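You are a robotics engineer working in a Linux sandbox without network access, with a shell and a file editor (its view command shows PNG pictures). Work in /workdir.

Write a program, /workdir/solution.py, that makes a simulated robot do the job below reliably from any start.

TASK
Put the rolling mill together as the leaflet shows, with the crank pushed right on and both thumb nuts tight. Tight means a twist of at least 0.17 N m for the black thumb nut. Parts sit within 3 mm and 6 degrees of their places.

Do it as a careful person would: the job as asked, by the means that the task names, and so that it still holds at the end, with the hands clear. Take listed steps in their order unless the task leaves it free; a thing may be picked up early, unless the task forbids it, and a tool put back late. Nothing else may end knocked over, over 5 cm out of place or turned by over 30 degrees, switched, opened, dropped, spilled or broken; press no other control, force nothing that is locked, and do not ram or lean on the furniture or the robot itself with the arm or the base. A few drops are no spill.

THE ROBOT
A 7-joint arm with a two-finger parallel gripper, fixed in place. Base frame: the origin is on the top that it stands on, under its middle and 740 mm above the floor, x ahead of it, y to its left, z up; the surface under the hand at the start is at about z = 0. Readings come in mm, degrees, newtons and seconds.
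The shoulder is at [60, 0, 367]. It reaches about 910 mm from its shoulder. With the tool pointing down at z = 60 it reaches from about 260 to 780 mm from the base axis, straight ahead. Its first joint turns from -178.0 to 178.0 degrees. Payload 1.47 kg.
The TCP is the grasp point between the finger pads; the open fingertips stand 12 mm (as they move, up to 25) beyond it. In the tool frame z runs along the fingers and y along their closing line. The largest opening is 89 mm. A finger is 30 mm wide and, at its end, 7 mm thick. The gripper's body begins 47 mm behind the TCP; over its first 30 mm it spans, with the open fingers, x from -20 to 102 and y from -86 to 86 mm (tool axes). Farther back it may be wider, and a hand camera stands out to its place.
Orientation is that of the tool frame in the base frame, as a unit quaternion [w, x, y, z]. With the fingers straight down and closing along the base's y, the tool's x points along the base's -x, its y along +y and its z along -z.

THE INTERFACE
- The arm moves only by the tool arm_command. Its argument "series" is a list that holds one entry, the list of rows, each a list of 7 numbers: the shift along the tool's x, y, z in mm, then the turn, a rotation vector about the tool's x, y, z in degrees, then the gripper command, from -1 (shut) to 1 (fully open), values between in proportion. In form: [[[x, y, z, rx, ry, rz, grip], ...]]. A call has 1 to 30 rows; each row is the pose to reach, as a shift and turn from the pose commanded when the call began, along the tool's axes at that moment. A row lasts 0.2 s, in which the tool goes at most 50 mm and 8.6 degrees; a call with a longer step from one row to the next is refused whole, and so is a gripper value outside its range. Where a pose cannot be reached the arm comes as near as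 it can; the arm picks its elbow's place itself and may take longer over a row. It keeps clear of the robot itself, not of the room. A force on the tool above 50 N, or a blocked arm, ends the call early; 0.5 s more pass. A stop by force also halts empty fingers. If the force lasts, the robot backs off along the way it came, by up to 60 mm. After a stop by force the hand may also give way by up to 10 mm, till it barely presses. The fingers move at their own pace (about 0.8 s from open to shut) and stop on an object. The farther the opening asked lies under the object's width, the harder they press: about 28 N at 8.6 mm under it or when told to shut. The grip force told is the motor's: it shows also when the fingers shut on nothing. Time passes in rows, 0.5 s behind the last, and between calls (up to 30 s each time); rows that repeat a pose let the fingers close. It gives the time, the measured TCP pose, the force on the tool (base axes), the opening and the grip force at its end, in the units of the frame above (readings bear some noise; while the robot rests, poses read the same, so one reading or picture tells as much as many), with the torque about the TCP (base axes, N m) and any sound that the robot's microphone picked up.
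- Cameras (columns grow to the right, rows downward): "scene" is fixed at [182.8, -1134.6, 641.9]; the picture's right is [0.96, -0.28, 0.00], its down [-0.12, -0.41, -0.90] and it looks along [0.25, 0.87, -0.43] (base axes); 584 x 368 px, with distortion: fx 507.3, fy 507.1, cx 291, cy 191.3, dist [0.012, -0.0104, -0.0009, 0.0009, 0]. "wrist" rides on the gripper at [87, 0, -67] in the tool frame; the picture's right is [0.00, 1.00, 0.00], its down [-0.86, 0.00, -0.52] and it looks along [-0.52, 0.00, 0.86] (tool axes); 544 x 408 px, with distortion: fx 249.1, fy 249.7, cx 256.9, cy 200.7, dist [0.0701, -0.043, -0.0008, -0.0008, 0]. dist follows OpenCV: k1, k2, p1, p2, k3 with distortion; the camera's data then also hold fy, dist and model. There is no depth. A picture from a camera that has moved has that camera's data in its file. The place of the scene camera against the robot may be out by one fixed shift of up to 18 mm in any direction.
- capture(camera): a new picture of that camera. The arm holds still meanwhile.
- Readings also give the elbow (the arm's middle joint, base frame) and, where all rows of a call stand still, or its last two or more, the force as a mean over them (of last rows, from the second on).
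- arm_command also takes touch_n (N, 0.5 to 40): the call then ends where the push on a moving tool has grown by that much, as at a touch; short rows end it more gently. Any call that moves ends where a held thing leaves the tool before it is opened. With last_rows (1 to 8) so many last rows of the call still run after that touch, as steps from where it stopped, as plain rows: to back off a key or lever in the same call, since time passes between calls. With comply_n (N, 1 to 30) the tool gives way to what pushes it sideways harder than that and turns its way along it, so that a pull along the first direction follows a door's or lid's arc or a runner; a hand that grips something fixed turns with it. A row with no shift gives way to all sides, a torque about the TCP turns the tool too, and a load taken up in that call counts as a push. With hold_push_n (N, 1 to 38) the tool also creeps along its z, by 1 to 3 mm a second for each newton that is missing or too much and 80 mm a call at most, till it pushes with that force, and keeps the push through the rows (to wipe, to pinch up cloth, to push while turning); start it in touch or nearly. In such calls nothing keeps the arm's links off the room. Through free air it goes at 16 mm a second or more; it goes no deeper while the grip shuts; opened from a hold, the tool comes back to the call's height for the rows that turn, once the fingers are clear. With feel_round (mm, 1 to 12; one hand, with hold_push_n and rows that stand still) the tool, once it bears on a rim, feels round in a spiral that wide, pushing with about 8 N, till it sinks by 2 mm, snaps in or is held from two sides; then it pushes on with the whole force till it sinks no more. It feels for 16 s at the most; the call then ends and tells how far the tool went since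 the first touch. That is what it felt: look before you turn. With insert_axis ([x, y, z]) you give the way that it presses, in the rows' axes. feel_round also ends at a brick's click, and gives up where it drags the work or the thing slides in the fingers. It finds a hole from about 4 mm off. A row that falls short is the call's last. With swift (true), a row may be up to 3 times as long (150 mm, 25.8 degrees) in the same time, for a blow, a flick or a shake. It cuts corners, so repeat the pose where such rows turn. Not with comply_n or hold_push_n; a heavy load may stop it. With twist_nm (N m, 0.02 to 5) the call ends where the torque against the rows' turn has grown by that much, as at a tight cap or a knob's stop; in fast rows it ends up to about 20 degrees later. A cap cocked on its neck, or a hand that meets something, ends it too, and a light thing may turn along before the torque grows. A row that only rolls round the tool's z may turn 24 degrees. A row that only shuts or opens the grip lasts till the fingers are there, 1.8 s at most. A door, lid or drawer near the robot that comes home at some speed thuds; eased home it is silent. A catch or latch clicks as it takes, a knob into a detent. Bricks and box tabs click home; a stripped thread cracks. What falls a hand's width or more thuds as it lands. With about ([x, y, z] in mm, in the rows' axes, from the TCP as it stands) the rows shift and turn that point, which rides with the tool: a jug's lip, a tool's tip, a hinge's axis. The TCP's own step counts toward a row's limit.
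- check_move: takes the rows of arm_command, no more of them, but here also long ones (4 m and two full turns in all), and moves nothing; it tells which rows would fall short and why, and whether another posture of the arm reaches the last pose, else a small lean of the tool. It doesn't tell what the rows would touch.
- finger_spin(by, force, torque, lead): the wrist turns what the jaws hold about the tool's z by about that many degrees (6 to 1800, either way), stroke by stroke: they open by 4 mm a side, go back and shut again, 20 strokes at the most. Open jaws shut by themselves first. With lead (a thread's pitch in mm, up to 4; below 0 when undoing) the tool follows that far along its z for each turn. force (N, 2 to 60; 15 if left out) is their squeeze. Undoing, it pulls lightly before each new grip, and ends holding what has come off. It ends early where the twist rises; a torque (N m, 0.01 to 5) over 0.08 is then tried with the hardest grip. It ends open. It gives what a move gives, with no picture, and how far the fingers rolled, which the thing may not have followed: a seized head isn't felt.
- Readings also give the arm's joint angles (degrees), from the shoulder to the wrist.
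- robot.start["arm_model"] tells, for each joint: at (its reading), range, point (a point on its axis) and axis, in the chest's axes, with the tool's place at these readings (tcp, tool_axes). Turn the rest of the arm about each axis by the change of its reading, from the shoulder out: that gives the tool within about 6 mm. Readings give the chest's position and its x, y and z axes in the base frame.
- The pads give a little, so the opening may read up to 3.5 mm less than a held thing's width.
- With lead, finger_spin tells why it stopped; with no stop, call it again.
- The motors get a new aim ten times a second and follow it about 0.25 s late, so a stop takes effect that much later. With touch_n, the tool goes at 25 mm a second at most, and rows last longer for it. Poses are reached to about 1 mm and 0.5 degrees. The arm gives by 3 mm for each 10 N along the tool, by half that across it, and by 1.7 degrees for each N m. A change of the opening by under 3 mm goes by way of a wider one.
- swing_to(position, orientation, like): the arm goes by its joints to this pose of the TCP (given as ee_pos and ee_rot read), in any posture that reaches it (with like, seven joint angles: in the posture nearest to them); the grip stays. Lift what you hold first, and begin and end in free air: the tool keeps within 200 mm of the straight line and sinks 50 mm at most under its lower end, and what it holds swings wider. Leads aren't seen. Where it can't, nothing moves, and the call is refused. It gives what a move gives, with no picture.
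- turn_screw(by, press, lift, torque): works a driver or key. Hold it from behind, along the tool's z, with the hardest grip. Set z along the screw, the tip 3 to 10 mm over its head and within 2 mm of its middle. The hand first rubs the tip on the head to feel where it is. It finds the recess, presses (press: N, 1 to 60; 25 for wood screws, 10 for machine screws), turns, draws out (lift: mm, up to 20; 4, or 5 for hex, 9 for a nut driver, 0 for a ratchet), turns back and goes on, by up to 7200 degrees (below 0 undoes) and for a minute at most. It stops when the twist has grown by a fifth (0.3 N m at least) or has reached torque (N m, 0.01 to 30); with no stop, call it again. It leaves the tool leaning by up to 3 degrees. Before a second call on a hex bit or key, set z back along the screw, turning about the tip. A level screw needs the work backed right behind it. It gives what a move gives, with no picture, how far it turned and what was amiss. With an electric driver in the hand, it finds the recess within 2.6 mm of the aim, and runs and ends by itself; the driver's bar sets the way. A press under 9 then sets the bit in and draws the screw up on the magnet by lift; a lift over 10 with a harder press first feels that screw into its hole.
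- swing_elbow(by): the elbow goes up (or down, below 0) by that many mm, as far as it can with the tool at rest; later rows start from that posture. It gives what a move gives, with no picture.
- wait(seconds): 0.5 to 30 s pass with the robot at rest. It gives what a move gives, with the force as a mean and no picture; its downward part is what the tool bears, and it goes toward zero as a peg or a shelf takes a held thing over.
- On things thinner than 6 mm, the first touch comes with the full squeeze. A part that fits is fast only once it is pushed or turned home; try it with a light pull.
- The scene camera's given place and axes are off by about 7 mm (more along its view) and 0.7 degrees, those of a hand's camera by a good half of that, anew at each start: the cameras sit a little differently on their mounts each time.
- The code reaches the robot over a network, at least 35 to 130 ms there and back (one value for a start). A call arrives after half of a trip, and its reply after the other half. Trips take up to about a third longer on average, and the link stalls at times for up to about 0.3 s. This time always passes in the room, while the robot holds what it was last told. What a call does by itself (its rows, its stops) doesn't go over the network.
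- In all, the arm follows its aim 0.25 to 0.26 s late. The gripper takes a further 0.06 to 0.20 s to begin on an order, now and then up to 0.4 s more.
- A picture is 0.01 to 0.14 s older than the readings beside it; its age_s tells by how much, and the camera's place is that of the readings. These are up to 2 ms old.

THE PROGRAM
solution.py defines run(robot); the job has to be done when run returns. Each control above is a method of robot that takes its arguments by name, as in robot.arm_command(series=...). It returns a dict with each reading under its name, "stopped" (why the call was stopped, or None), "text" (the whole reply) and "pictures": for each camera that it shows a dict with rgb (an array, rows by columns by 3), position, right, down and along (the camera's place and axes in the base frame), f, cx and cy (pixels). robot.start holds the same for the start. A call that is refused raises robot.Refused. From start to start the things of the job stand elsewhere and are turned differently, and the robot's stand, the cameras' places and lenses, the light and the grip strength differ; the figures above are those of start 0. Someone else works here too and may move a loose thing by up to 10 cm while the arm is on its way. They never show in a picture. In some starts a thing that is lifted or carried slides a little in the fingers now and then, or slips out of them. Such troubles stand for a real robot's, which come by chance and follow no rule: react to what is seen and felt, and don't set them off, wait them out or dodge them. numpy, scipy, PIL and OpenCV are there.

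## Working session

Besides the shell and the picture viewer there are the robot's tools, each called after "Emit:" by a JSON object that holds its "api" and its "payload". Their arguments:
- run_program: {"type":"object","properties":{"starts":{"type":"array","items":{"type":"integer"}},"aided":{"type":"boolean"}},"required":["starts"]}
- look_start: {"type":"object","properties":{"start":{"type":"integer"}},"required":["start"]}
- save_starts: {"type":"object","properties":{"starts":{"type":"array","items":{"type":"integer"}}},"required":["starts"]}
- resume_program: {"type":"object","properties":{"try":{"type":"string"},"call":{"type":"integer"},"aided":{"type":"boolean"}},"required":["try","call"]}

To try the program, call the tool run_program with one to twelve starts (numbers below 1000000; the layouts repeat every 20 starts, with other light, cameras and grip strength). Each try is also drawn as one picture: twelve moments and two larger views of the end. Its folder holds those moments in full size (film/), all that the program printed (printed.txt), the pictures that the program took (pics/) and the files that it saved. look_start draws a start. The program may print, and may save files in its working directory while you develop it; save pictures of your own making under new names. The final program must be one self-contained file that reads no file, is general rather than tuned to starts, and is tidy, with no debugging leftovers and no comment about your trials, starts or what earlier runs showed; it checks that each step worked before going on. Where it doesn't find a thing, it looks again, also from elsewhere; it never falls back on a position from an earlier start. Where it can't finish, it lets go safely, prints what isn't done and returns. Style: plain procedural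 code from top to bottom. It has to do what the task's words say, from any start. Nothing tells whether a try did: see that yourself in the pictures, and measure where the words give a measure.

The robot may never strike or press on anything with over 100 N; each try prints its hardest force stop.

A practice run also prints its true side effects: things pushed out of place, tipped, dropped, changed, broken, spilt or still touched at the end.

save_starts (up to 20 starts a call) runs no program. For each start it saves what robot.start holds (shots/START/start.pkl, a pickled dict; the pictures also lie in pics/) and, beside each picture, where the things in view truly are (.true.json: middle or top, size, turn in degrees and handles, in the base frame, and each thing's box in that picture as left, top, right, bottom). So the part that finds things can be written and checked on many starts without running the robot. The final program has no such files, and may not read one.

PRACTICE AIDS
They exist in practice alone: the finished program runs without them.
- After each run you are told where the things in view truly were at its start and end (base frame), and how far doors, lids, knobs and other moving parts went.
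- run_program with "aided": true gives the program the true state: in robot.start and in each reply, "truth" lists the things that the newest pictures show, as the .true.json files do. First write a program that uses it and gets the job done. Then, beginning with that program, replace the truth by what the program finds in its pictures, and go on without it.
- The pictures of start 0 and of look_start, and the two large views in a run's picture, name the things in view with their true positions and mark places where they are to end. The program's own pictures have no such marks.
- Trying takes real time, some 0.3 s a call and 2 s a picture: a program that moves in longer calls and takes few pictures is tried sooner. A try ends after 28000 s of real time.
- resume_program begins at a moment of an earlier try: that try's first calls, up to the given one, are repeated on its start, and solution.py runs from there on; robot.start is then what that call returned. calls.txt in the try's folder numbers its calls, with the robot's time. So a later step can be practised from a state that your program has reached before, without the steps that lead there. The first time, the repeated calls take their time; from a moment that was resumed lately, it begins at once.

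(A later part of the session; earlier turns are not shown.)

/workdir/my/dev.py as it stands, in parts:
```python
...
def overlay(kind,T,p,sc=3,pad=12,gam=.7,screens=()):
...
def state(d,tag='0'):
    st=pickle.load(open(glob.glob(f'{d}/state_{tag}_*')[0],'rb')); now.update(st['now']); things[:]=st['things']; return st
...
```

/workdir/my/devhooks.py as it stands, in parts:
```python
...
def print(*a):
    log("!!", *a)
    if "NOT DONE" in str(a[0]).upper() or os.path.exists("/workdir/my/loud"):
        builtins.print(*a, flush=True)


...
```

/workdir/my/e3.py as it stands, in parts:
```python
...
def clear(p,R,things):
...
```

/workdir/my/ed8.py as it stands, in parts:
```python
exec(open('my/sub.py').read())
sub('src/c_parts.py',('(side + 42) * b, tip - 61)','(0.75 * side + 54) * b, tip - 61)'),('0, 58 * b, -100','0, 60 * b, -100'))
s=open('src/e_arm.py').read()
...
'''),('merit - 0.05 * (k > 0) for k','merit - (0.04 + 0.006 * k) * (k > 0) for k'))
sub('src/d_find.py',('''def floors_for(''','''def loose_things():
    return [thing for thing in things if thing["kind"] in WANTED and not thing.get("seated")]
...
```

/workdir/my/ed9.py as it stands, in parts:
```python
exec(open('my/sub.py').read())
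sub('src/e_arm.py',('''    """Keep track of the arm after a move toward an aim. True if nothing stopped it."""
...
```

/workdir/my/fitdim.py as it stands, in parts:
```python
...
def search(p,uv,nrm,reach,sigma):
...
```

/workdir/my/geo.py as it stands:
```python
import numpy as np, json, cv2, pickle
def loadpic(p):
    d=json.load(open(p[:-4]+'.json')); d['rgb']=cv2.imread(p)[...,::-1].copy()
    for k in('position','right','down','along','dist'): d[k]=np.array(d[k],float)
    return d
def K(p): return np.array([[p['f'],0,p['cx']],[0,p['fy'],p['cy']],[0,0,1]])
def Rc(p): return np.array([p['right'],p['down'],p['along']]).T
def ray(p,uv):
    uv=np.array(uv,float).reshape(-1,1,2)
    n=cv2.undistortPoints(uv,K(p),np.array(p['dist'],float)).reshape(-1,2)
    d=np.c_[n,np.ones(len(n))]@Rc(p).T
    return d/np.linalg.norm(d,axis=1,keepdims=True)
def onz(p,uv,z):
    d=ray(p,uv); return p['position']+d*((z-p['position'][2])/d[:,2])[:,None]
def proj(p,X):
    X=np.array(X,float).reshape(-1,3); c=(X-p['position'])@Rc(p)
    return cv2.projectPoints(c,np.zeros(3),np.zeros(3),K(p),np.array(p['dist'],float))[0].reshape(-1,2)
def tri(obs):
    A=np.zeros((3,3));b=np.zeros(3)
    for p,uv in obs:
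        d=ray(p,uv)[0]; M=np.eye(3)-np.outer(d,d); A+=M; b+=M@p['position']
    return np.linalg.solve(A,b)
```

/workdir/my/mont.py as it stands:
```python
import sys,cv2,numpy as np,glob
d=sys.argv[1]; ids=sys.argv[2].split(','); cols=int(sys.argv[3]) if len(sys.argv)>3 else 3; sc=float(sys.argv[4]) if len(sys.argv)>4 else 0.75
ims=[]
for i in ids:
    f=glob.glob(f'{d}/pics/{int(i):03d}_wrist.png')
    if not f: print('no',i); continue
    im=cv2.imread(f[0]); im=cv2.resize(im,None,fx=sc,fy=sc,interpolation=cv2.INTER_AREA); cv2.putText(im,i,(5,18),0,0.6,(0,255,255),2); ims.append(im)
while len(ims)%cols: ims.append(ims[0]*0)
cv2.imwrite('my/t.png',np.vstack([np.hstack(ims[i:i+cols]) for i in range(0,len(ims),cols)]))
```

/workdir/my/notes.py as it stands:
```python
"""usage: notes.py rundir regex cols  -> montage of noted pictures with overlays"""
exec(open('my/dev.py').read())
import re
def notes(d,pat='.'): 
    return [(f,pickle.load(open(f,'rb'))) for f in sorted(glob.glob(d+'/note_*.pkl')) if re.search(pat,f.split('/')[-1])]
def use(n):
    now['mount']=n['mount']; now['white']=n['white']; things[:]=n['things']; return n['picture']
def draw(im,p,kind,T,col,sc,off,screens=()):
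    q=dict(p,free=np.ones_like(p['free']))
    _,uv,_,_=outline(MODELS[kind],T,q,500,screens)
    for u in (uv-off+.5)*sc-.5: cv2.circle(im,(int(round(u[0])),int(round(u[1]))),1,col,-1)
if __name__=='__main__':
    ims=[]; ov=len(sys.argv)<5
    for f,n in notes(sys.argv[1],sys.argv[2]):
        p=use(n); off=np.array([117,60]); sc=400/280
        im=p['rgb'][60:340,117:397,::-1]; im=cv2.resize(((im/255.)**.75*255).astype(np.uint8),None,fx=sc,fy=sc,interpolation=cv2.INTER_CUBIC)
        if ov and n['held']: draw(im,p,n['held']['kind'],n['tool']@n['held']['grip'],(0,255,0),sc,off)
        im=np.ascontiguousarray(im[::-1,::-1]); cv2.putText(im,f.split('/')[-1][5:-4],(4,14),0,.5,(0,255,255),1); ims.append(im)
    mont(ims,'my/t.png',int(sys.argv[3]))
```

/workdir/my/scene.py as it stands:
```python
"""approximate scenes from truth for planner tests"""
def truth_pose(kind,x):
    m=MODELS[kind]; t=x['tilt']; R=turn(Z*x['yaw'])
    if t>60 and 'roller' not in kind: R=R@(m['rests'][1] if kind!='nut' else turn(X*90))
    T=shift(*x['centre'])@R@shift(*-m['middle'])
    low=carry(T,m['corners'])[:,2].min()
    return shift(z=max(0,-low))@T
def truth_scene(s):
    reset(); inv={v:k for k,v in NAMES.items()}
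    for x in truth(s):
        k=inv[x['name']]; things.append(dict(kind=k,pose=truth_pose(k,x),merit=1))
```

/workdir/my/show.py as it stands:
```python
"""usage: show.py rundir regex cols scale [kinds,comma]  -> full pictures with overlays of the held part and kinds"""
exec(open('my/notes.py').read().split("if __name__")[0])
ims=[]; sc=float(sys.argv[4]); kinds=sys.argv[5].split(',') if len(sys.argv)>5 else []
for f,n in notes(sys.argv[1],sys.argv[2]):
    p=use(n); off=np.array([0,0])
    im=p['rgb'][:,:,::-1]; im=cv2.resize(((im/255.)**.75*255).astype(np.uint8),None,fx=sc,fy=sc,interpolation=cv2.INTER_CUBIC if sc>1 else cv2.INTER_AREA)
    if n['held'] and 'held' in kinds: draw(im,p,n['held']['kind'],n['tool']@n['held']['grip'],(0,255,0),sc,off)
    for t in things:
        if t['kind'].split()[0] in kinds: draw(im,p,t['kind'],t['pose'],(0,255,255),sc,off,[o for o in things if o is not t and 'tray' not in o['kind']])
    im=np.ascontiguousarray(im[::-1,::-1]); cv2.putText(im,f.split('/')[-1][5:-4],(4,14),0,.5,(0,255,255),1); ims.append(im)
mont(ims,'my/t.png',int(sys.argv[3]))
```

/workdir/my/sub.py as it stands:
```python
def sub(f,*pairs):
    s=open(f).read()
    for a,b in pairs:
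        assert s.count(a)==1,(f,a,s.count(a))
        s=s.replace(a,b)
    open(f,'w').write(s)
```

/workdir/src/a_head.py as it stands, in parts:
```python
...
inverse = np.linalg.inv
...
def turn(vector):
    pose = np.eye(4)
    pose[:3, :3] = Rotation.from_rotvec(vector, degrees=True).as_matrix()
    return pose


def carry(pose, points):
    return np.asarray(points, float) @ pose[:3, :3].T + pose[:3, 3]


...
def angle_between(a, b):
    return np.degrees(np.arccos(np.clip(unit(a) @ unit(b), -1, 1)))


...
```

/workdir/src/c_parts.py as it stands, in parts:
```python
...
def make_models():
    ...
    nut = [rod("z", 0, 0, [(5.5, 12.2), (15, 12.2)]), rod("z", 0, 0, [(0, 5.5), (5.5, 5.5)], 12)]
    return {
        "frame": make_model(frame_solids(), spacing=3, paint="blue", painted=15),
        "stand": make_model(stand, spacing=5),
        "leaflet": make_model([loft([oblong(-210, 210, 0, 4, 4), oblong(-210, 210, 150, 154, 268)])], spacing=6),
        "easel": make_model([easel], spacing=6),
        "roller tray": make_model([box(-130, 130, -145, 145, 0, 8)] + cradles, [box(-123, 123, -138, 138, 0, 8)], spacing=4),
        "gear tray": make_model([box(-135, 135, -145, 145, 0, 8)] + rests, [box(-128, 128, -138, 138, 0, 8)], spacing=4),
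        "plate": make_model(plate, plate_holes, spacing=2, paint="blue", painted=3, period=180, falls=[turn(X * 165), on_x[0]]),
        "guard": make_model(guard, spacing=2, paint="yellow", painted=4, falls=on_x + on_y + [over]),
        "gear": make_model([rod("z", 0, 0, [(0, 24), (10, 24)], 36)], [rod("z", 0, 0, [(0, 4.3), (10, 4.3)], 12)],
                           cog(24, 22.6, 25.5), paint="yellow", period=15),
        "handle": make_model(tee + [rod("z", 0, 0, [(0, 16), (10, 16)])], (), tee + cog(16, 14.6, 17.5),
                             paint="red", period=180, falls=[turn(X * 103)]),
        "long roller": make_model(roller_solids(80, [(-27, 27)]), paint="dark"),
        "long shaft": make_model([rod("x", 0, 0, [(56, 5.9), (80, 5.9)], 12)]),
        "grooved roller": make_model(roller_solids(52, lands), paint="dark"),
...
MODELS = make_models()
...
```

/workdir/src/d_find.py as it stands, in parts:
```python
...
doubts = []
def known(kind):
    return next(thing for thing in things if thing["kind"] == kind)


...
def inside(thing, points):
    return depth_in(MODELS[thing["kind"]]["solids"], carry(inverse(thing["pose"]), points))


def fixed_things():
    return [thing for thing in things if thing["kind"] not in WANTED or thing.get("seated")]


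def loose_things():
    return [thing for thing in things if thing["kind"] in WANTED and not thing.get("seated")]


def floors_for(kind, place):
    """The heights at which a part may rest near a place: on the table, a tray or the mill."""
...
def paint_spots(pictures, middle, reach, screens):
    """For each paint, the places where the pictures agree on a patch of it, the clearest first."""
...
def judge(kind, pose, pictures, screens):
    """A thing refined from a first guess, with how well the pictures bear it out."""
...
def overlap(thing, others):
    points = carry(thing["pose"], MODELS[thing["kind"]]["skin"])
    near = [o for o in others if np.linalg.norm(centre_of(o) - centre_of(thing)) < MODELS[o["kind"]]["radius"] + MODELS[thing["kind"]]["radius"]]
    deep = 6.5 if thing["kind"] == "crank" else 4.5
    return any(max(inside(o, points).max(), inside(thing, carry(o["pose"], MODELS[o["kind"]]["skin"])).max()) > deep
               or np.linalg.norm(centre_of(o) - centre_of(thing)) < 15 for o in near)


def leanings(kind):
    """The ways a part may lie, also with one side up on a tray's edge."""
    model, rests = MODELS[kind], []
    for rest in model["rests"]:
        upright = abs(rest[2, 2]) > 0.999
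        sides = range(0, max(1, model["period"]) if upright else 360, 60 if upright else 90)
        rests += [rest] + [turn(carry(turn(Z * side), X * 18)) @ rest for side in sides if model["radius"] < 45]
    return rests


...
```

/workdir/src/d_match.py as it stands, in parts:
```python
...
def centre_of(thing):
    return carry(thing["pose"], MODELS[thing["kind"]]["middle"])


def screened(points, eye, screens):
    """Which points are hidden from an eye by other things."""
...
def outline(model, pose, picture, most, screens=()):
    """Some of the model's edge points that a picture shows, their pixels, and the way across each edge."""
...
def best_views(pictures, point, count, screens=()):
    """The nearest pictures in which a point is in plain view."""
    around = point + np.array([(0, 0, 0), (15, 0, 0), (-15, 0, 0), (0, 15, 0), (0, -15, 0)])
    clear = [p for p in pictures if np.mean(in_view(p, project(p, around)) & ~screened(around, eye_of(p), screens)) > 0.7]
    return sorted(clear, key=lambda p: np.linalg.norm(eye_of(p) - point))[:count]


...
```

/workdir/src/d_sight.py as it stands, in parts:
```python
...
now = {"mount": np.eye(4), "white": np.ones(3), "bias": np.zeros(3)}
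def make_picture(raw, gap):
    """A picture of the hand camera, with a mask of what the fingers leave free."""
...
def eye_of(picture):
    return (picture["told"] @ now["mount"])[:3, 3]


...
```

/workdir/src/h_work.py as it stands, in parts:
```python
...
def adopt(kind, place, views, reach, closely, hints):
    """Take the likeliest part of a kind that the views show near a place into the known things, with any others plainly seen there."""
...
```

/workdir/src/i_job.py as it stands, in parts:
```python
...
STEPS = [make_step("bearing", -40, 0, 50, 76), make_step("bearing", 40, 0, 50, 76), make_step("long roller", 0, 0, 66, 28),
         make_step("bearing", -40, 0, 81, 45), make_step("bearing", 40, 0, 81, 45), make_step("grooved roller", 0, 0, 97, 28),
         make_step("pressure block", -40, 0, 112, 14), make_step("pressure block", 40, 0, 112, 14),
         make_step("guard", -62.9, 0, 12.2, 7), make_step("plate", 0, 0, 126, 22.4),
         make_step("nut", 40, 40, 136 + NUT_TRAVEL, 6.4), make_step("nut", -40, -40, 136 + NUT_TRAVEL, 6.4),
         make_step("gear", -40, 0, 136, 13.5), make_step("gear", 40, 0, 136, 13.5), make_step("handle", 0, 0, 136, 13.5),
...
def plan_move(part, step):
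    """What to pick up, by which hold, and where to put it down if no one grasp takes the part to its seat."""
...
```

```bash
cd /workdir && export OMP_NUM_THREADS=1 OPENBLAS_NUM_THREADS=1 && python3 - <<'E'
exec(open('my/sub.py').read())
sub('src/c_parts.py',('falls=[turn(X * 165), on_x[0]])','falls=[turn(X * 165), on_x[0], on_y[0]])'))
E
cat > my/p1.py <<'E'
exec(open('my/dev.py').read())
import time
d='runs/033_start73'; state(d,'end')
print([(t['kind'],centre_of(t).round().tolist()) for t in loose_things()])
V=[make_picture(loadpic(f'{d}/pics/{i}_wrist.png'),88.8) for i in (315,317,319,321)]
t0=time.time()
doubts.clear()
part=adopt('plate',np.array([593,411,25.]),V,240,6,[])
print(time.time()-t0, part and (centre_of(part),part['merit'],part['pose'].round(2)))
E_=known('easel'); print('in easel frame',carry(inverse(E_['pose']),np.array([580,379,52.])), inside(E_,np.array([580,379,52.])))
sp=paint_spots(V,np.array([593,411,25.]),240,[t for t in fixed_things() if 'tray' not in t['kind']])['blue']
print([(round(s,2),p.round(),inside(E_,p).round()) for s,p in sp])
if part:
    pickle.dump(part['pose'],open('my/p1.pkl','wb'))
    cv2.imwrite('my/t.png',np.hstack([cv2.resize(overlay('plate',part['pose'],v,300),(300,300)) for v in V]))
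E
python3 my/p1.py
```

```text
Traceback (most recent call last):
  File "/workdir/my/p1.py", line 1, in <module>
    exec(open('my/dev.py').read())
    ~~~~^^^^^^^^^^^^^^^^^^^^^^^^^^
  File "<string>", line 1, in <module>
  File "<string>", line 5, in <module>
  File "/workdir/my/mont.py", line 2, in <module>
    d=sys.argv[1]; ids=sys.argv[2].split(','); cols=int(sys.argv[3]) if len(sys.argv)>3 else 3; sc=float(sys.argv[4]) if len(sys.argv)>4 else 0.75
      ~~~~~~~~^^^
IndexError: list index out of range
```

```bash
cd /workdir && mv my/mont.py my/show.py; cat my/load.py; grep -n "mont" my/*.py | grep -v "^my/show" | head -12 | cut -c1-200
```

```text
import sys,glob,pickle,json,time
sys.path.insert(0,'/workdir/my')
import numpy as np, cv2
from geo import loadpic
from mont import mont
def survey_dir(s): return 'runs/011_start0' if s==0 else f'runs/012_start{s}'
def load(d):
    F=sorted(glob.glob(d+'/pics/*wrist.png'))
    return [loadpic(f) for f in F]
def truth(s): return json.load(open(f'shots/{s%20}/pics/000_scene.true.json'))['things']
def start(s): return pickle.load(open(f'shots/{s%20}/start.pkl','rb'))
my/c3.py:10:mont(ims,'my/t.png',3)
my/c5.py:11:mont([ov(A,p) for A in(T,U) for p in V],'my/t.png',4)
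my/c6.py:49:mont(ims,'my/t.png',5)
my/d5.py:14:mont([p['rgb'][...,::-1].copy() for p in P[4:]],'my/t.png',4,1.7,True,(127,100,387,300))
my/d6.py:45:mont(ims,'my/t.png',3)
my/d6.py:46:mont([rect(P[13],G[:3,3],35,'z',16,(-110,190),(-110,190),sc=2.6,grid=20),rect(P7[28],np.array([751,71,0]),44,'z',26,(-30,30),(-30,30),sc=10,grid=5)],'my/t2.png',2)
my/d_frame.py:19:mont([overlay(m,obs[0][0],p,3.5) for p in (P[0],P[2])],'my/t.png',2)
my/d_parts.py:4:mont(ims,'my/t.png',4)
my/d_parts.py:33:mont(ims,'my/t2.png',4)
my/d_parts.py:35:mont([rect(P[24],o,45,'z',0,(-80,100),(-25,90),sc=8,grid=10)],'my/t3.png',1)
my/g1.py:9:print(len(ims)); mont(ims[:3],'my/t.png',3)
my/g3.py:10:mont(ims,'my/t.png',3)
```

```bash
cd /workdir && export OMP_NUM_THREADS=1 OPENBLAS_NUM_THREADS=1 && ls my/__pycache__; cat > my/mont.py <<'E'
import cv2, numpy as np
def mont(ims,out,cols,sc=1,label=False,crop=None):
    if crop: ims=[i[crop[1]:crop[3],crop[0]:crop[2]] for i in ims]
    if sc!=1: ims=[cv2.resize(i,None,fx=sc,fy=sc) for i in ims]
    h=max(i.shape[0] for i in ims); w=max(i.shape[1] for i in ims); rows=-(-len(ims)//cols)
    M=np.zeros((rows*h,cols*w,3),np.uint8)
    for k,i in enumerate(ims):
        M[k//cols*h:k//cols*h+i.shape[0],k%cols*w:k%cols*w+i.shape[1]]=i
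        if label: cv2.putText(M,str(k),(k%cols*w+4,k//cols*h+16),0,.5,(0,255,255),1)
    cv2.imwrite(out,M)
E
python3 my/p1.py
```

```text
[('nut', [696.0, -93.0, 8.0]), ('nut', [758.0, 74.0, 16.0]), ('crank', [775.0, 241.0, 38.0]), ('gear', [698.0, 109.0, 21.0]), ('handle', [627.0, 147.0, 45.0]), ('gear', [758.0, 170.0, 21.0])]
      look 6 plate [593. 411.  25.] []
1.6087920665740967 None
in easel frame [233.78526147  33.27858359  52.        ] -23.785261471986985
[(np.float64(0.22), array([573., 375.,  50.]), np.float64(-16.0))]ls: cannot access 'my/__pycache__': No such file or directory
```

```bash
cd /workdir && cat src/d_match.py; sed -n '/^def make_model/,/^def /p' src/b_solid.py
```

```text
# ---------------------------------------------------------------- matching

things = [dict(kind="stand", pose=np.eye(4))]


def shades(picture):
    if "shades" not in picture:
        picture["shades"] = cv2.GaussianBlur((picture["rgb"] / np.float32(255)) ** np.float32(0.8), (0, 0), 0.6)
    return picture["shades"]


def grain(picture):
    """The direction of the edge at each pixel, as a complex number of twice its angle; near 0 where there is none."""
    if "grain" not in picture:
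        slope = (cv2.Sobel(shades(picture), -1, 1, 0) + 1j * cv2.Sobel(shades(picture), -1, 0, 1)) / 8
        field = (slope ** 2).sum(2) / ((np.abs(slope) ** 2).sum(2) + 0.03 ** 2)
        picture["grain"] = (field * picture["free"]).astype(np.complex64)
    return picture["grain"]


def centre_of(thing):
    return carry(thing["pose"], MODELS[thing["kind"]]["middle"])


def screened(points, eye, screens):
    """Which points are hidden from an eye by other things."""
    behind = np.zeros(len(points), bool)
    for thing in screens:
        model, back = MODELS[thing["kind"]], inverse(thing["pose"])
        rays, to_thing = unit(points - eye), centre_of(thing) - eye
        near = np.flatnonzero(to_thing @ to_thing - (rays @ to_thing) ** 2 < model["radius"] ** 2)
        if len(near):
            behind[near] |= hidden(model["solids"], carry(back, points[near]), carry(back, eye))
    return behind


def outline(model, pose, picture, most, screens=()):
    """Some of the model's edge points that a picture shows, their pixels, and the way across each edge."""
    eye = eye_of(picture)
    local = carry(inverse(pose), eye) - model["middle"]
    span = np.linalg.norm(local)
    key = (*np.round(local / span * 12).tolist(), round(np.log(span) * 4))
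    if key not in model["sights"]:
        model["sights"][key] = edges_in_sight(model, local + model["middle"]).astype(np.int16)
    seen = model["sights"][key]
    seen = seen[np.linspace(0, len(seen) - 1, min(most, len(seen))).astype(int)]
    points = carry(pose, model["points"][seen])
    pixels, ahead = project(picture, np.stack([points, points + model["tangents"][seen] @ pose[:3, :3].T]))
    keep = in_view(picture, pixels) & ~screened(points, eye, screens) & (np.abs(ahead - pixels).max(1) * span > 60)
    return model["points"][seen[keep]], pixels[keep], unit(ahead - pixels)[keep, ::-1] * (1, -1), keep.mean()


def nearest_edges(picture, pixels, across, spread):
    """How far along each given direction the nearest clear edge lies, and how clear it is."""
    steps = np.arange(-2 * spread - 2, 2 * spread + 2.01, 0.5)
    line = pixels[:, None] + steps[:, None] * across[:, None]
    before, profile, after = [sample(shades(picture), line + k * across[:, None, ::-1] * (1, -1), cv2.INTER_CUBIC)
                              for k in (-1, 0, 1)]
    profile = (before + profile + after) / 3
    slope = np.linalg.norm(profile[:, 2:] - profile[:, :-2], axis=2)
    slope *= slope > 0.6 * np.linalg.norm(after - before, axis=2)[:, 1:-1]
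    a, b, c = slope[:, :-2], slope[:, 1:-1], slope[:, 2:]
    merit = ((b >= a) & (b > c)) * np.minimum(b, 0.15) * np.exp(-0.5 * (steps[2:-2] / spread) ** 2)
    best = merit.argmax(1)
    a, b, c, merit = (v[np.arange(len(pixels)), best] for v in (a, b, c, merit))
    offset = steps[2:-2][best] + 0.25 * (a - c) / np.minimum(a - 2 * b + c, -1e-9)
    return offset * (merit > 0), np.clip((b - 0.015) / 0.05, 0, 1) * (merit > 0)


LOOSE = np.array([20, 20, 20, 15, 15, 15.0])
ON_TABLE = np.array([20, 20, 0, 0, 0, 15.0])


def refine(kind, pose, pictures, play=LOOSE, spreads=(2.5, 1.5, 1, 1), screens=(), calibrate=False, most=300, axes=np.eye(3)):
    """Draw a model's edges onto those of the pictures. Play is how far the pose may give, along and
    about the axes; with calibrate the camera's seat on the hand gives too."""
    model = MODELS[kind]
    play = np.r_[play, np.array([8, 8, 8, 1, 1, 1.0]) * calibrate]
    free, gone = np.flatnonzero(play), np.zeros(12)

    def changed(step):
        middle = carry(pose, model["middle"])
        return (shift(*(middle + axes @ step[:3])) @ turn(axes @ step[3:6]) @ shift(*-middle) @ pose,
                now["mount"] @ shift(*step[6:9]) @ turn(step[9:]))

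    for spread in spreads:
        trials = [changed(0.1 * np.eye(12)[k]) for k in free]
        rates, offsets, weights = [np.zeros((0, len(free)))], [[]], [[]]
        for picture in pictures:
            points, pixels, across, _ = outline(model, pose, picture, most, screens)
            if len(points) > 5:
                offset, clear = nearest_edges(picture, pixels, across, spread)
                moved = np.array([project(picture, carry(p, points), m) for p, m in trials])
                rates.append(10 * np.sum((moved - pixels) * across, 2).T)
                offsets.append(offset)
                weights.append(clear)
        rates, offsets, weights = np.vstack(rates), np.concatenate(offsets), np.concatenate(weights)
        step, pull = np.zeros(12), 4 / play[free] ** 2
        for k in range(6):
            trust = weights / (1 + ((offsets - rates @ step[free]) / (spread * max(0.5, 1.1 - 0.2 * k))) ** 2)
            step[free] = np.linalg.solve(rates.T @ (rates * trust[:, None]) + np.diag(pull + 0.05),
                                         rates.T @ (trust * offsets) - pull * gone[free])
        pose, now["mount"] = changed(step)
        gone += step
    return pose


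def agreement(kind, pose, pictures, screens=(), least=0.6):
    """The share of a model's edges that the pictures bear out, from 0 to 1; less if they show under a least part of it."""
    found, total = 0, 0
    for picture in pictures:
        points, pixels, across, share = outline(MODELS[kind], pose, picture, 300, screens)
        if len(points) > 5:
            offset, clear = nearest_edges(picture, pixels, across, 1)
            found += share * np.mean(clear * np.exp(-0.5 * (offset / 0.8) ** 2))
            total += share
    return found / max(total, least)


def proof(kind, pose, pictures, screens, bar=0.35):
    """How much of the pictures a model explains: each patch along its edges counts once, by how far its match lies above a bar."""
    model, total = MODELS[kind], 0
    for picture in pictures:
        points, pixels, across, _ = outline(model, pose, picture, 1500, screens)
        if len(points) > 5:
            offset, clear = nearest_edges(picture, pixels, across, 1)
            match = clear * np.exp(-0.5 * offset ** 2)
            size = max(2, 2 * picture["focus"][0] / np.linalg.norm(eye_of(picture) - carry(pose, model["middle"])))
            patches, order = np.round((pixels + across * (offset * (match > 0.3))[:, None]) / size), np.argsort(-match)
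            total += size * np.sum(match[order][np.unique(patches[order], axis=0, return_index=True)[1]] - bar)
    return total


def yellow_within(kind, pose, pictures):
    """By how many pixels the yellow ones outnumber the others within a model's silhouette."""
    total = 0
    for picture in pictures:
        mask = np.zeros_like(picture["free"])
        for solid in MODELS[kind]["solids"]:
            corners = np.round(16 * project(picture, carry(pose, solid["corners"]))).astype(np.int32)
            cv2.fillConvexPoly(mask, cv2.convexHull(corners), 1, shift=4)
        layers = paints(picture)[mask & picture["free"] > 0][:, [PAINTS.index("yellow"), PAINTS.index("bronze")]]
        total += np.sum(np.minimum(layers.sum(1) / 255, 1) - 0.5)
    return total


def search(kind, place, pictures, rests, floors, reach, pitch):
    """The best pose for each way to lie, among all turns and shifts that bring the model's paint near a place."""
    model = MODELS[kind]
    spot, grid = model["core"].mean(0), np.arange(-reach, reach + 0.1, pitch)
    arm = np.linalg.norm((model["corners"] - spot)[:, :2], axis=1).max()
    blurs = [max(0.1, 0.4 * pitch * p["focus"][0] / np.linalg.norm(eye_of(p) - place) - 0.5) for p in pictures]
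    fields = [cv2.GaussianBlur(np.dstack([grain(p).real, grain(p).imag]), (0, 0), blur).view(np.complex64)[..., 0]
              for p, blur in zip(pictures, blurs)]
    results = []
    for rest in rests:
        rest = shift(z=-carry(rest, model["corners"])[:, 2].min()) @ rest
        misses = np.abs(floors + carry(rest, spot)[2] - place[2])
        feet = floors[misses < misses.min() + 25]
        shifts = np.array(list(itertools.product(grid, grid, feet - feet[0])))
        rest = shift(*-carry(rest, spot)[:2], feet[0]) @ rest
        period = model["period"] if abs(rest[2, 2]) > 0.999 else 360
        yaws = np.linspace(0, period, int(np.radians(period) * max(arm, 25) / pitch / 1.6) + 1, endpoint=False)
        poses = [shift(*place[:2]) @ turn(Z * yaw) @ rest for yaw in yaws]
        scores = np.zeros((len(poses), len(shifts)), np.float32)
        for picture, field in zip(pictures, fields):
            middle = carry(poses[0], spot)
            moves = np.round(project(picture, middle + shifts) - project(picture, middle)).astype(int) @ (1, field.shape[1])
            for k, pose in enumerate(poses):
                _, pixels, across, share = outline(model, pose, picture, 70)
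                if len(pixels):
                    cells = np.round(pixels).astype(int) @ (1, field.shape[1])
                    wanted = ((across @ (1, -1j)) ** 2).astype(np.complex64)
                    scores[k] += (field.take(moves[:, None] + cells, mode="clip") @ wanted).real * share / len(cells)
        k, j = np.unravel_index(scores.argmax(), scores.shape)
        results.append((scores[k, j] / len(pictures), shift(*shifts[j]) @ poses[k]))
    return sorted(results, key=lambda result: -result[0])


def best_views(pictures, point, count, screens=()):
    """The nearest pictures in which a point is in plain view."""
    around = point + np.array([(0, 0, 0), (15, 0, 0), (-15, 0, 0), (0, 15, 0), (0, -15, 0)])
    clear = [p for p in pictures if np.mean(in_view(p, project(p, around)) & ~screened(around, eye_of(p), screens)) > 0.7]
    return sorted(clear, key=lambda p: np.linalg.norm(eye_of(p) - point))[:count]


def vote(pictures, middle, reach, height, pitch, screens=()):
    """A level grid of points and, for each paint, how well all the pictures that see a point agree on it."""
    steps = np.arange(-reach, reach + 0.1, pitch)
    grid = np.stack(np.meshgrid(middle[0] + steps, middle[1] + steps, height, indexing="ij"), -1)[:, :, 0]
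    total, count = np.zeros(grid.shape[:2] + (len(PAINTS),)), np.zeros(grid.shape[:2])
    for picture in pictures:
        pixels = project(picture, grid)
        seen = in_view(picture, pixels)
        seen[seen] = ~screened(grid[seen], eye_of(picture), screens)
        total += sample(paints(picture), pixels, cv2.INTER_NEAREST) * seen[..., None] / 255
        count += seen
    return grid, total / np.maximum(count, min(len(pictures), 2.5))[..., None]
def make_model(solids, holes=(), shown=None, spacing=1.5, paint=None, painted=1, period=360, falls=()):
    """Solids with points along their open edges, or along those of finer solids that are shown in their stead.
    Holes give only the rim at their far end."""
    shown = shown or solids
    rims = [h["edges"][len(h["corners"]) // 2:len(h["corners"])] for h in holes]
    edges = np.vstack([s["edges"] for s in shown] + rims)
    smooth = np.concatenate([s["smooth"] for s in shown] + [np.zeros(len(r), bool) for r in rims])
    counts = np.maximum(1, np.round(np.linalg.norm(edges[:, 1] - edges[:, 0], axis=1) / spacing)).astype(int)
    index = np.repeat(np.arange(len(edges)), counts)
    share = np.concatenate([(np.arange(c) + 0.5) / c for c in counts])
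    start, end, left, right = edges[index].transpose(1, 0, 2)
    points = start + (end - start) * share[:, None]
    tangents = unit(end - start)
    is_rim = index >= len(edges) - sum(map(len, rims))
    left = np.where(is_rim[:, None], right, left)
    around = [points + 0.1 * (np.cos(a) * left + np.sin(a) * np.cross(tangents, left))
              for a in (np.arange(16) + 0.5) * np.pi / 8]
    filled = sum(depth_in(shown, ring) > 0 for ring in around)
    keep = is_rim | np.where(smooth[index], filled <= 8, (filled != 8) & (filled < 15))
    corners = np.vstack([s["corners"] for s in solids])
    middle = (corners.min(0) + corners.max(0)) / 2
    skin = np.vstack([corners, points[keep & (depth_in(solids, points) > -0.1)]])
    skin = skin[np.sort(np.unique(np.round(skin / (2.5 * spacing)), axis=0, return_index=True)[1])]
    core = np.vstack([(s["corners"] + s["corners"].mean(0)) / 2 for s in solids[:painted]])
    return dict(solids=solids, shown=shown, points=points[keep], tangents=tangents[keep], left=left[keep], right=right[keep],
                smooth=smooth[index][keep], corners=corners, skin=skin, middle=middle, half=corners.max(0) - middle,
                radius=np.linalg.norm(corners - middle, axis=1).max(), sights={}, core=core,
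                paint=paint, period=period, rests=[np.eye(4), *falls])


def edges_in_sight(model, eye):
```

```bash
cd /workdir && cat src/d_sight.py
```

```text
# ---------------------------------------------------------------- pictures

now = {"mount": np.eye(4), "white": np.ones(3), "bias": np.zeros(3)}


def make_picture(raw, gap):
    """A picture of the hand camera, with a mask of what the fingers leave free."""
    told = shift(*raw["position"])
    told[:3, :3] = Rotation.from_matrix(np.transpose([raw["right"], raw["down"], raw["along"]])).as_matrix()
    picture = dict(rgb=raw["rgb"], told=told, focus=np.array([raw["f"], raw.get("fy", raw["f"])]),
                   centre=np.array([raw["cx"], raw["cy"]]), dist=np.array(raw.get("dist", np.zeros(5))))
    covered = np.zeros(raw["rgb"].shape[:2], np.uint8)
    for solid in finger_solids(gap) + PALM[:1]:
        seen = carry(inverse(LENS_ON_TOOL @ now["mount"]), solid["corners"])
        pixels = seen[:, :2] / np.maximum(seen[:, 2:], 8) * picture["focus"] + picture["centre"]
        cv2.fillConvexPoly(covered, cv2.convexHull(pixels.astype(np.int32)), 1)
    covered[int(picture["centre"][1] + 0.7 * picture["focus"][1]):] = 1
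    picture["free"] = cv2.erode(1 - cv2.dilate(covered, np.ones((25, 25))), np.ones((7, 7)), borderValue=0)
    return picture


def eye_of(picture):
    return (picture["told"] @ now["mount"])[:3, 3]


def project(picture, points, mount=None):
    """Pixels of points; those out of the lens's field get a pixel far outside."""
    seen = carry(inverse(picture["told"] @ (now["mount"] if mount is None else mount)), points)
    depth = np.maximum(seen[..., 2], 1e-3)
    x, y = seen[..., 0] / depth, seen[..., 1] / depth
    k1, k2, p1, p2, k3 = picture["dist"]
    r = x * x + y * y
    scale = 1 + r * (k1 + r * (k2 + r * k3)) + 2 * (p1 * y + p2 * x)
    pixels = np.stack([x * scale + p2 * r, y * scale + p1 * r], -1) * picture["focus"] + picture["centre"]
    return np.where(r[..., None] < 2.3, pixels, -1e4)


def sample(image, pixels, how=cv2.INTER_LINEAR):
    """An image's values at an array of pixels; zero outside it."""
    grid = pixels.astype(np.float32).reshape(-1, pixels.shape[-2], 2)
    return cv2.remap(image, grid, None, how).reshape(pixels.shape[:-1] + image.shape[2:])


def in_view(picture, pixels):
    return sample(picture["free"], pixels, cv2.INTER_NEAREST) > 0


def white_of(pictures):
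    """The colour in which the camera shows the arm's white base."""
    spots = np.array([now["shoulder"] + (0, y, z) for y in (-10, 0, 10) for z in range(-230, -140, 10)])
    colours = np.vstack([sample(p["rgb"] * p["free"][..., None], project(p, spots)) for p in pictures]).astype(float)
    colours = colours[(colours.min(1) > 100) & (colours.max(1) < 250) & (colours.min(1) > 0.7 * colours.max(1))]
    return np.median(colours / colours[:, 1:2], 0) if len(colours) else np.ones(3)


PAINTS = ("plain", "blue", "yellow", "red", "bronze", "dark")


def paints(picture):
    """For each pixel, from 0 to 255, how well it matches each paint."""
    def above(value, low, high):
        return np.clip((value - low) / (high - low), 0, 1)

    if "paints" not in picture:
        rgb = cv2.GaussianBlur(picture["rgb"], (0, 0), 0.7).astype(np.float32) / now["white"].astype(np.float32) + 6
        r, g, b = cv2.split(rgb)
        warm, ruddy, golden = (r - b) / (r + b), (r - g) / (r + g), (g - b) / (g + b)
        light = rgb.max(2)
        around = cv2.resize(cv2.medianBlur(picture["rgb"][::4, ::4], 21), light.shape[::-1]) / now["white"] + 6
        on_wood = above((around[..., 0] - around[..., 2]) / (around[..., 0] + around[..., 2]) - warm, 0.1, 0.17)
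        layers = [above(warm, 0.17, 0.11), above(warm, -0.1, -0.18),
                  above(golden, 0.2, 0.3) * above(ruddy - 0.2 * golden, 0.12, 0.06) * above(light, 50, 80),
                  above(ruddy, 0.27, 0.37) * above(golden, 0.18, 0.1), above(warm, 0.36, 0.48) * above(ruddy, 0.08, 0.13) * above(golden, 0.12, 0.2),
                  np.maximum(above(light / around.max(2), 0.85, 0.6), 0.8 * on_wood) * above(warm, 0.16, 0.08) * above(warm, -0.24, -0.16)]
        picture["paints"] = (255 * np.dstack(layers)).astype(np.uint8)
    return picture["paints"]
```

```bash
cd /workdir && export OMP_NUM_THREADS=1 OPENBLAS_NUM_THREADS=1 && cat > my/p1.py <<'E'
exec(open('my/dev.py').read())
d='runs/033_start73'; state(d,'end')
V=[make_picture(loadpic(f'{d}/pics/{i}_wrist.png'),88.8) for i in (315,317,319,321)]
screens=[t for t in fixed_things() if 'tray' not in t['kind']]
place=np.array([573,375,50.])
views=best_views(V,place,4,screens); print(len(views))
print([ (eye_of(v).round(), screened(place[None],eye_of(v),screens)) for v in V])
E_=known('easel'); print(E_['merit'], E_['pose'].round(1))
f=search('plate',place,V,leanings('plate'),floors_for('plate',place),18,2.25)
for s,p in f:
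    j=judge('plate',p,V,screens); print(round(s,2),centre_of(j).round(),round(j['merit'],2),round(j['edges'],2),round(j['paint'],2),angle_between(j['pose'][:3,2],Z).round(), overlap(j,things))
j=judge('plate',f[0][1],V,screens)
ims=[]
for v in V:
    im=v['rgb'][...,::-1].copy()
    for k,T,c in (('easel',E_['pose'],(0,0,255)),('plate',j['pose'],(0,255,0))):
        _,uv,_,_=outline(MODELS[k],T,v,600)
        for q in uv: cv2.circle(im,(int(q[0]),int(q[1])),1,c,-1)
    ims.append(im)
mont(ims,'my/t.png',2)
E
python3 my/p1.py
```

```text
4
[(array([729., 354., 275.]), array([False])), (array([536., 276., 274.]), array([False])), (array([611., 265., 275.]), array([False])), (array([682., 294., 274.]), array([False]))]
0.7048128110994715 [[  0.7  -0.7   0.  440.8]
 [  0.7   0.7   0.  188.3]
 [  0.    0.    1.    0. ]
 [  0.    0.    0.    1. ]]
0.19 [569. 364.  51.] 0.18 0.2 0.35 94.0 True
0.19 [569. 364.  48.] 0.18 0.19 0.44 94.0 True
0.15 [567. 377.  19.] 0.2 0.2 0.49 167.0 True
0.12 [557. 368.  23.] 0.15 0.17 0.33 1.0 True
```

View /workdir/my/t.png

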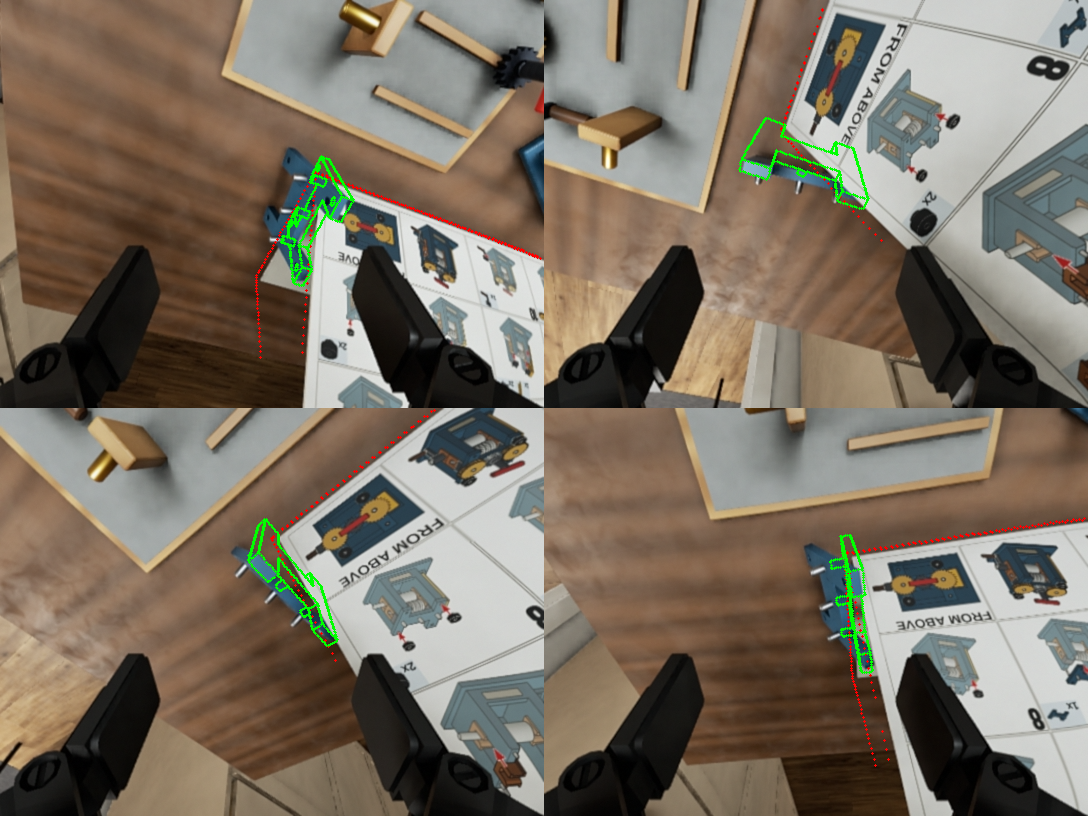

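```bash
cd /workdir && export OMP_NUM_THREADS=1 OPENBLAS_NUM_THREADS=1 && python3 - <<'E'
exec(open('my/sub.py').read())
sub('src/d_find.py',(' @ rest for side in sides if model["radius"] < 45]',' @ rest for side in sides]'),
('"""The ways a part may lie, also with one side up on a tray\'s edge."""','"""The ways a part may lie, also with one side up on a tray\'s edge or against something."""'))
E
cat >> my/p1.py <<'E'
t0=time.time(); doubts.clear()
part=adopt('plate',np.array([593,411,25.]),V,240,6,[])
print(time.time()-t0, part and (centre_of(part),part['merit'],part['pose'].round(2)))
if part:
    now['joints']=np.array([36.8,50.4,1.7,66,-1.8,62.7,-20.9]); t0=time.time()
    p,h,a=plan_move(part,STEPS[9]); print(time.time()-t0,h['cost'],h['rough'],h['width'],h['opening'],bool(a),angle_between((h['pose']@inverse(h['grip']))[:3,2],-Z), inverse(h['grip'])[:3,3], a and a[0].round(1))
E
python3 my/p1.py
```

```text
4
[(array([729., 354., 275.]), array([False])), (array([536., 276., 274.]), array([False])), (array([611., 265., 275.]), array([False])), (array([682., 294., 274.]), array([False]))]
0.7048128110994715 [[  0.7  -0.7   0.  440.8]
 [  0.7   0.7   0.  188.3]
 [  0.    0.    1.    0. ]
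 [  0.    0.    0.    1. ]]
0.46 [581. 379.  52.] 0.67 0.67 0.95 70.0 True
0.4 [573. 369.  47.] 0.66 0.66 0.96 110.0 True
0.26 [581. 379.  53.] 0.34 0.34 0.67 71.0 True
0.24 [574. 369.  49.] 0.34 0.34 0.66 108.0 True
0.19 [569. 364.  51.] 0.18 0.2 0.35 94.0 True
0.19 [570. 364.  48.] 0.18 0.19 0.46 94.0 True
0.17 [569. 367.  71.] 0.15 0.17 0.34 92.0 True
0.15 [556. 355.  61.] 0.18 0.2 0.34 88.0 True
0.15 [566. 352.  72.] 0.14 0.16 0.32 85.0 True
0.15 [559. 372.  24.] 0.22 0.22 0.41 147.0 True
0.15 [567. 377.  19.] 0.2 0.2 0.49 167.0 True
0.14 [570. 381.  13.] 0.19 0.19 0.49 176.0 True
0.14 [564. 356.  70.] 0.18 0.21 0.31 87.0 True
0.12 [559. 368.  38.] 0.18 0.19 0.34 14.0 True
0.12 [568. 380.  27.] 0.18 0.18 0.48 156.0 True
0.12 [557. 368.  24.] 0.16 0.17 0.35 1.0 True
0.11 [573. 381.  26.] 0.14 0.15 0.5 17.0 True
0.11 [565. 378.  28.] 0.15 0.15 0.5 157.0 True
0.11 [570. 375.  38.] 0.15 0.15 0.46 18.0 True
      look 6 plate [593. 411.  25.] []
5.031759977340698 None
```

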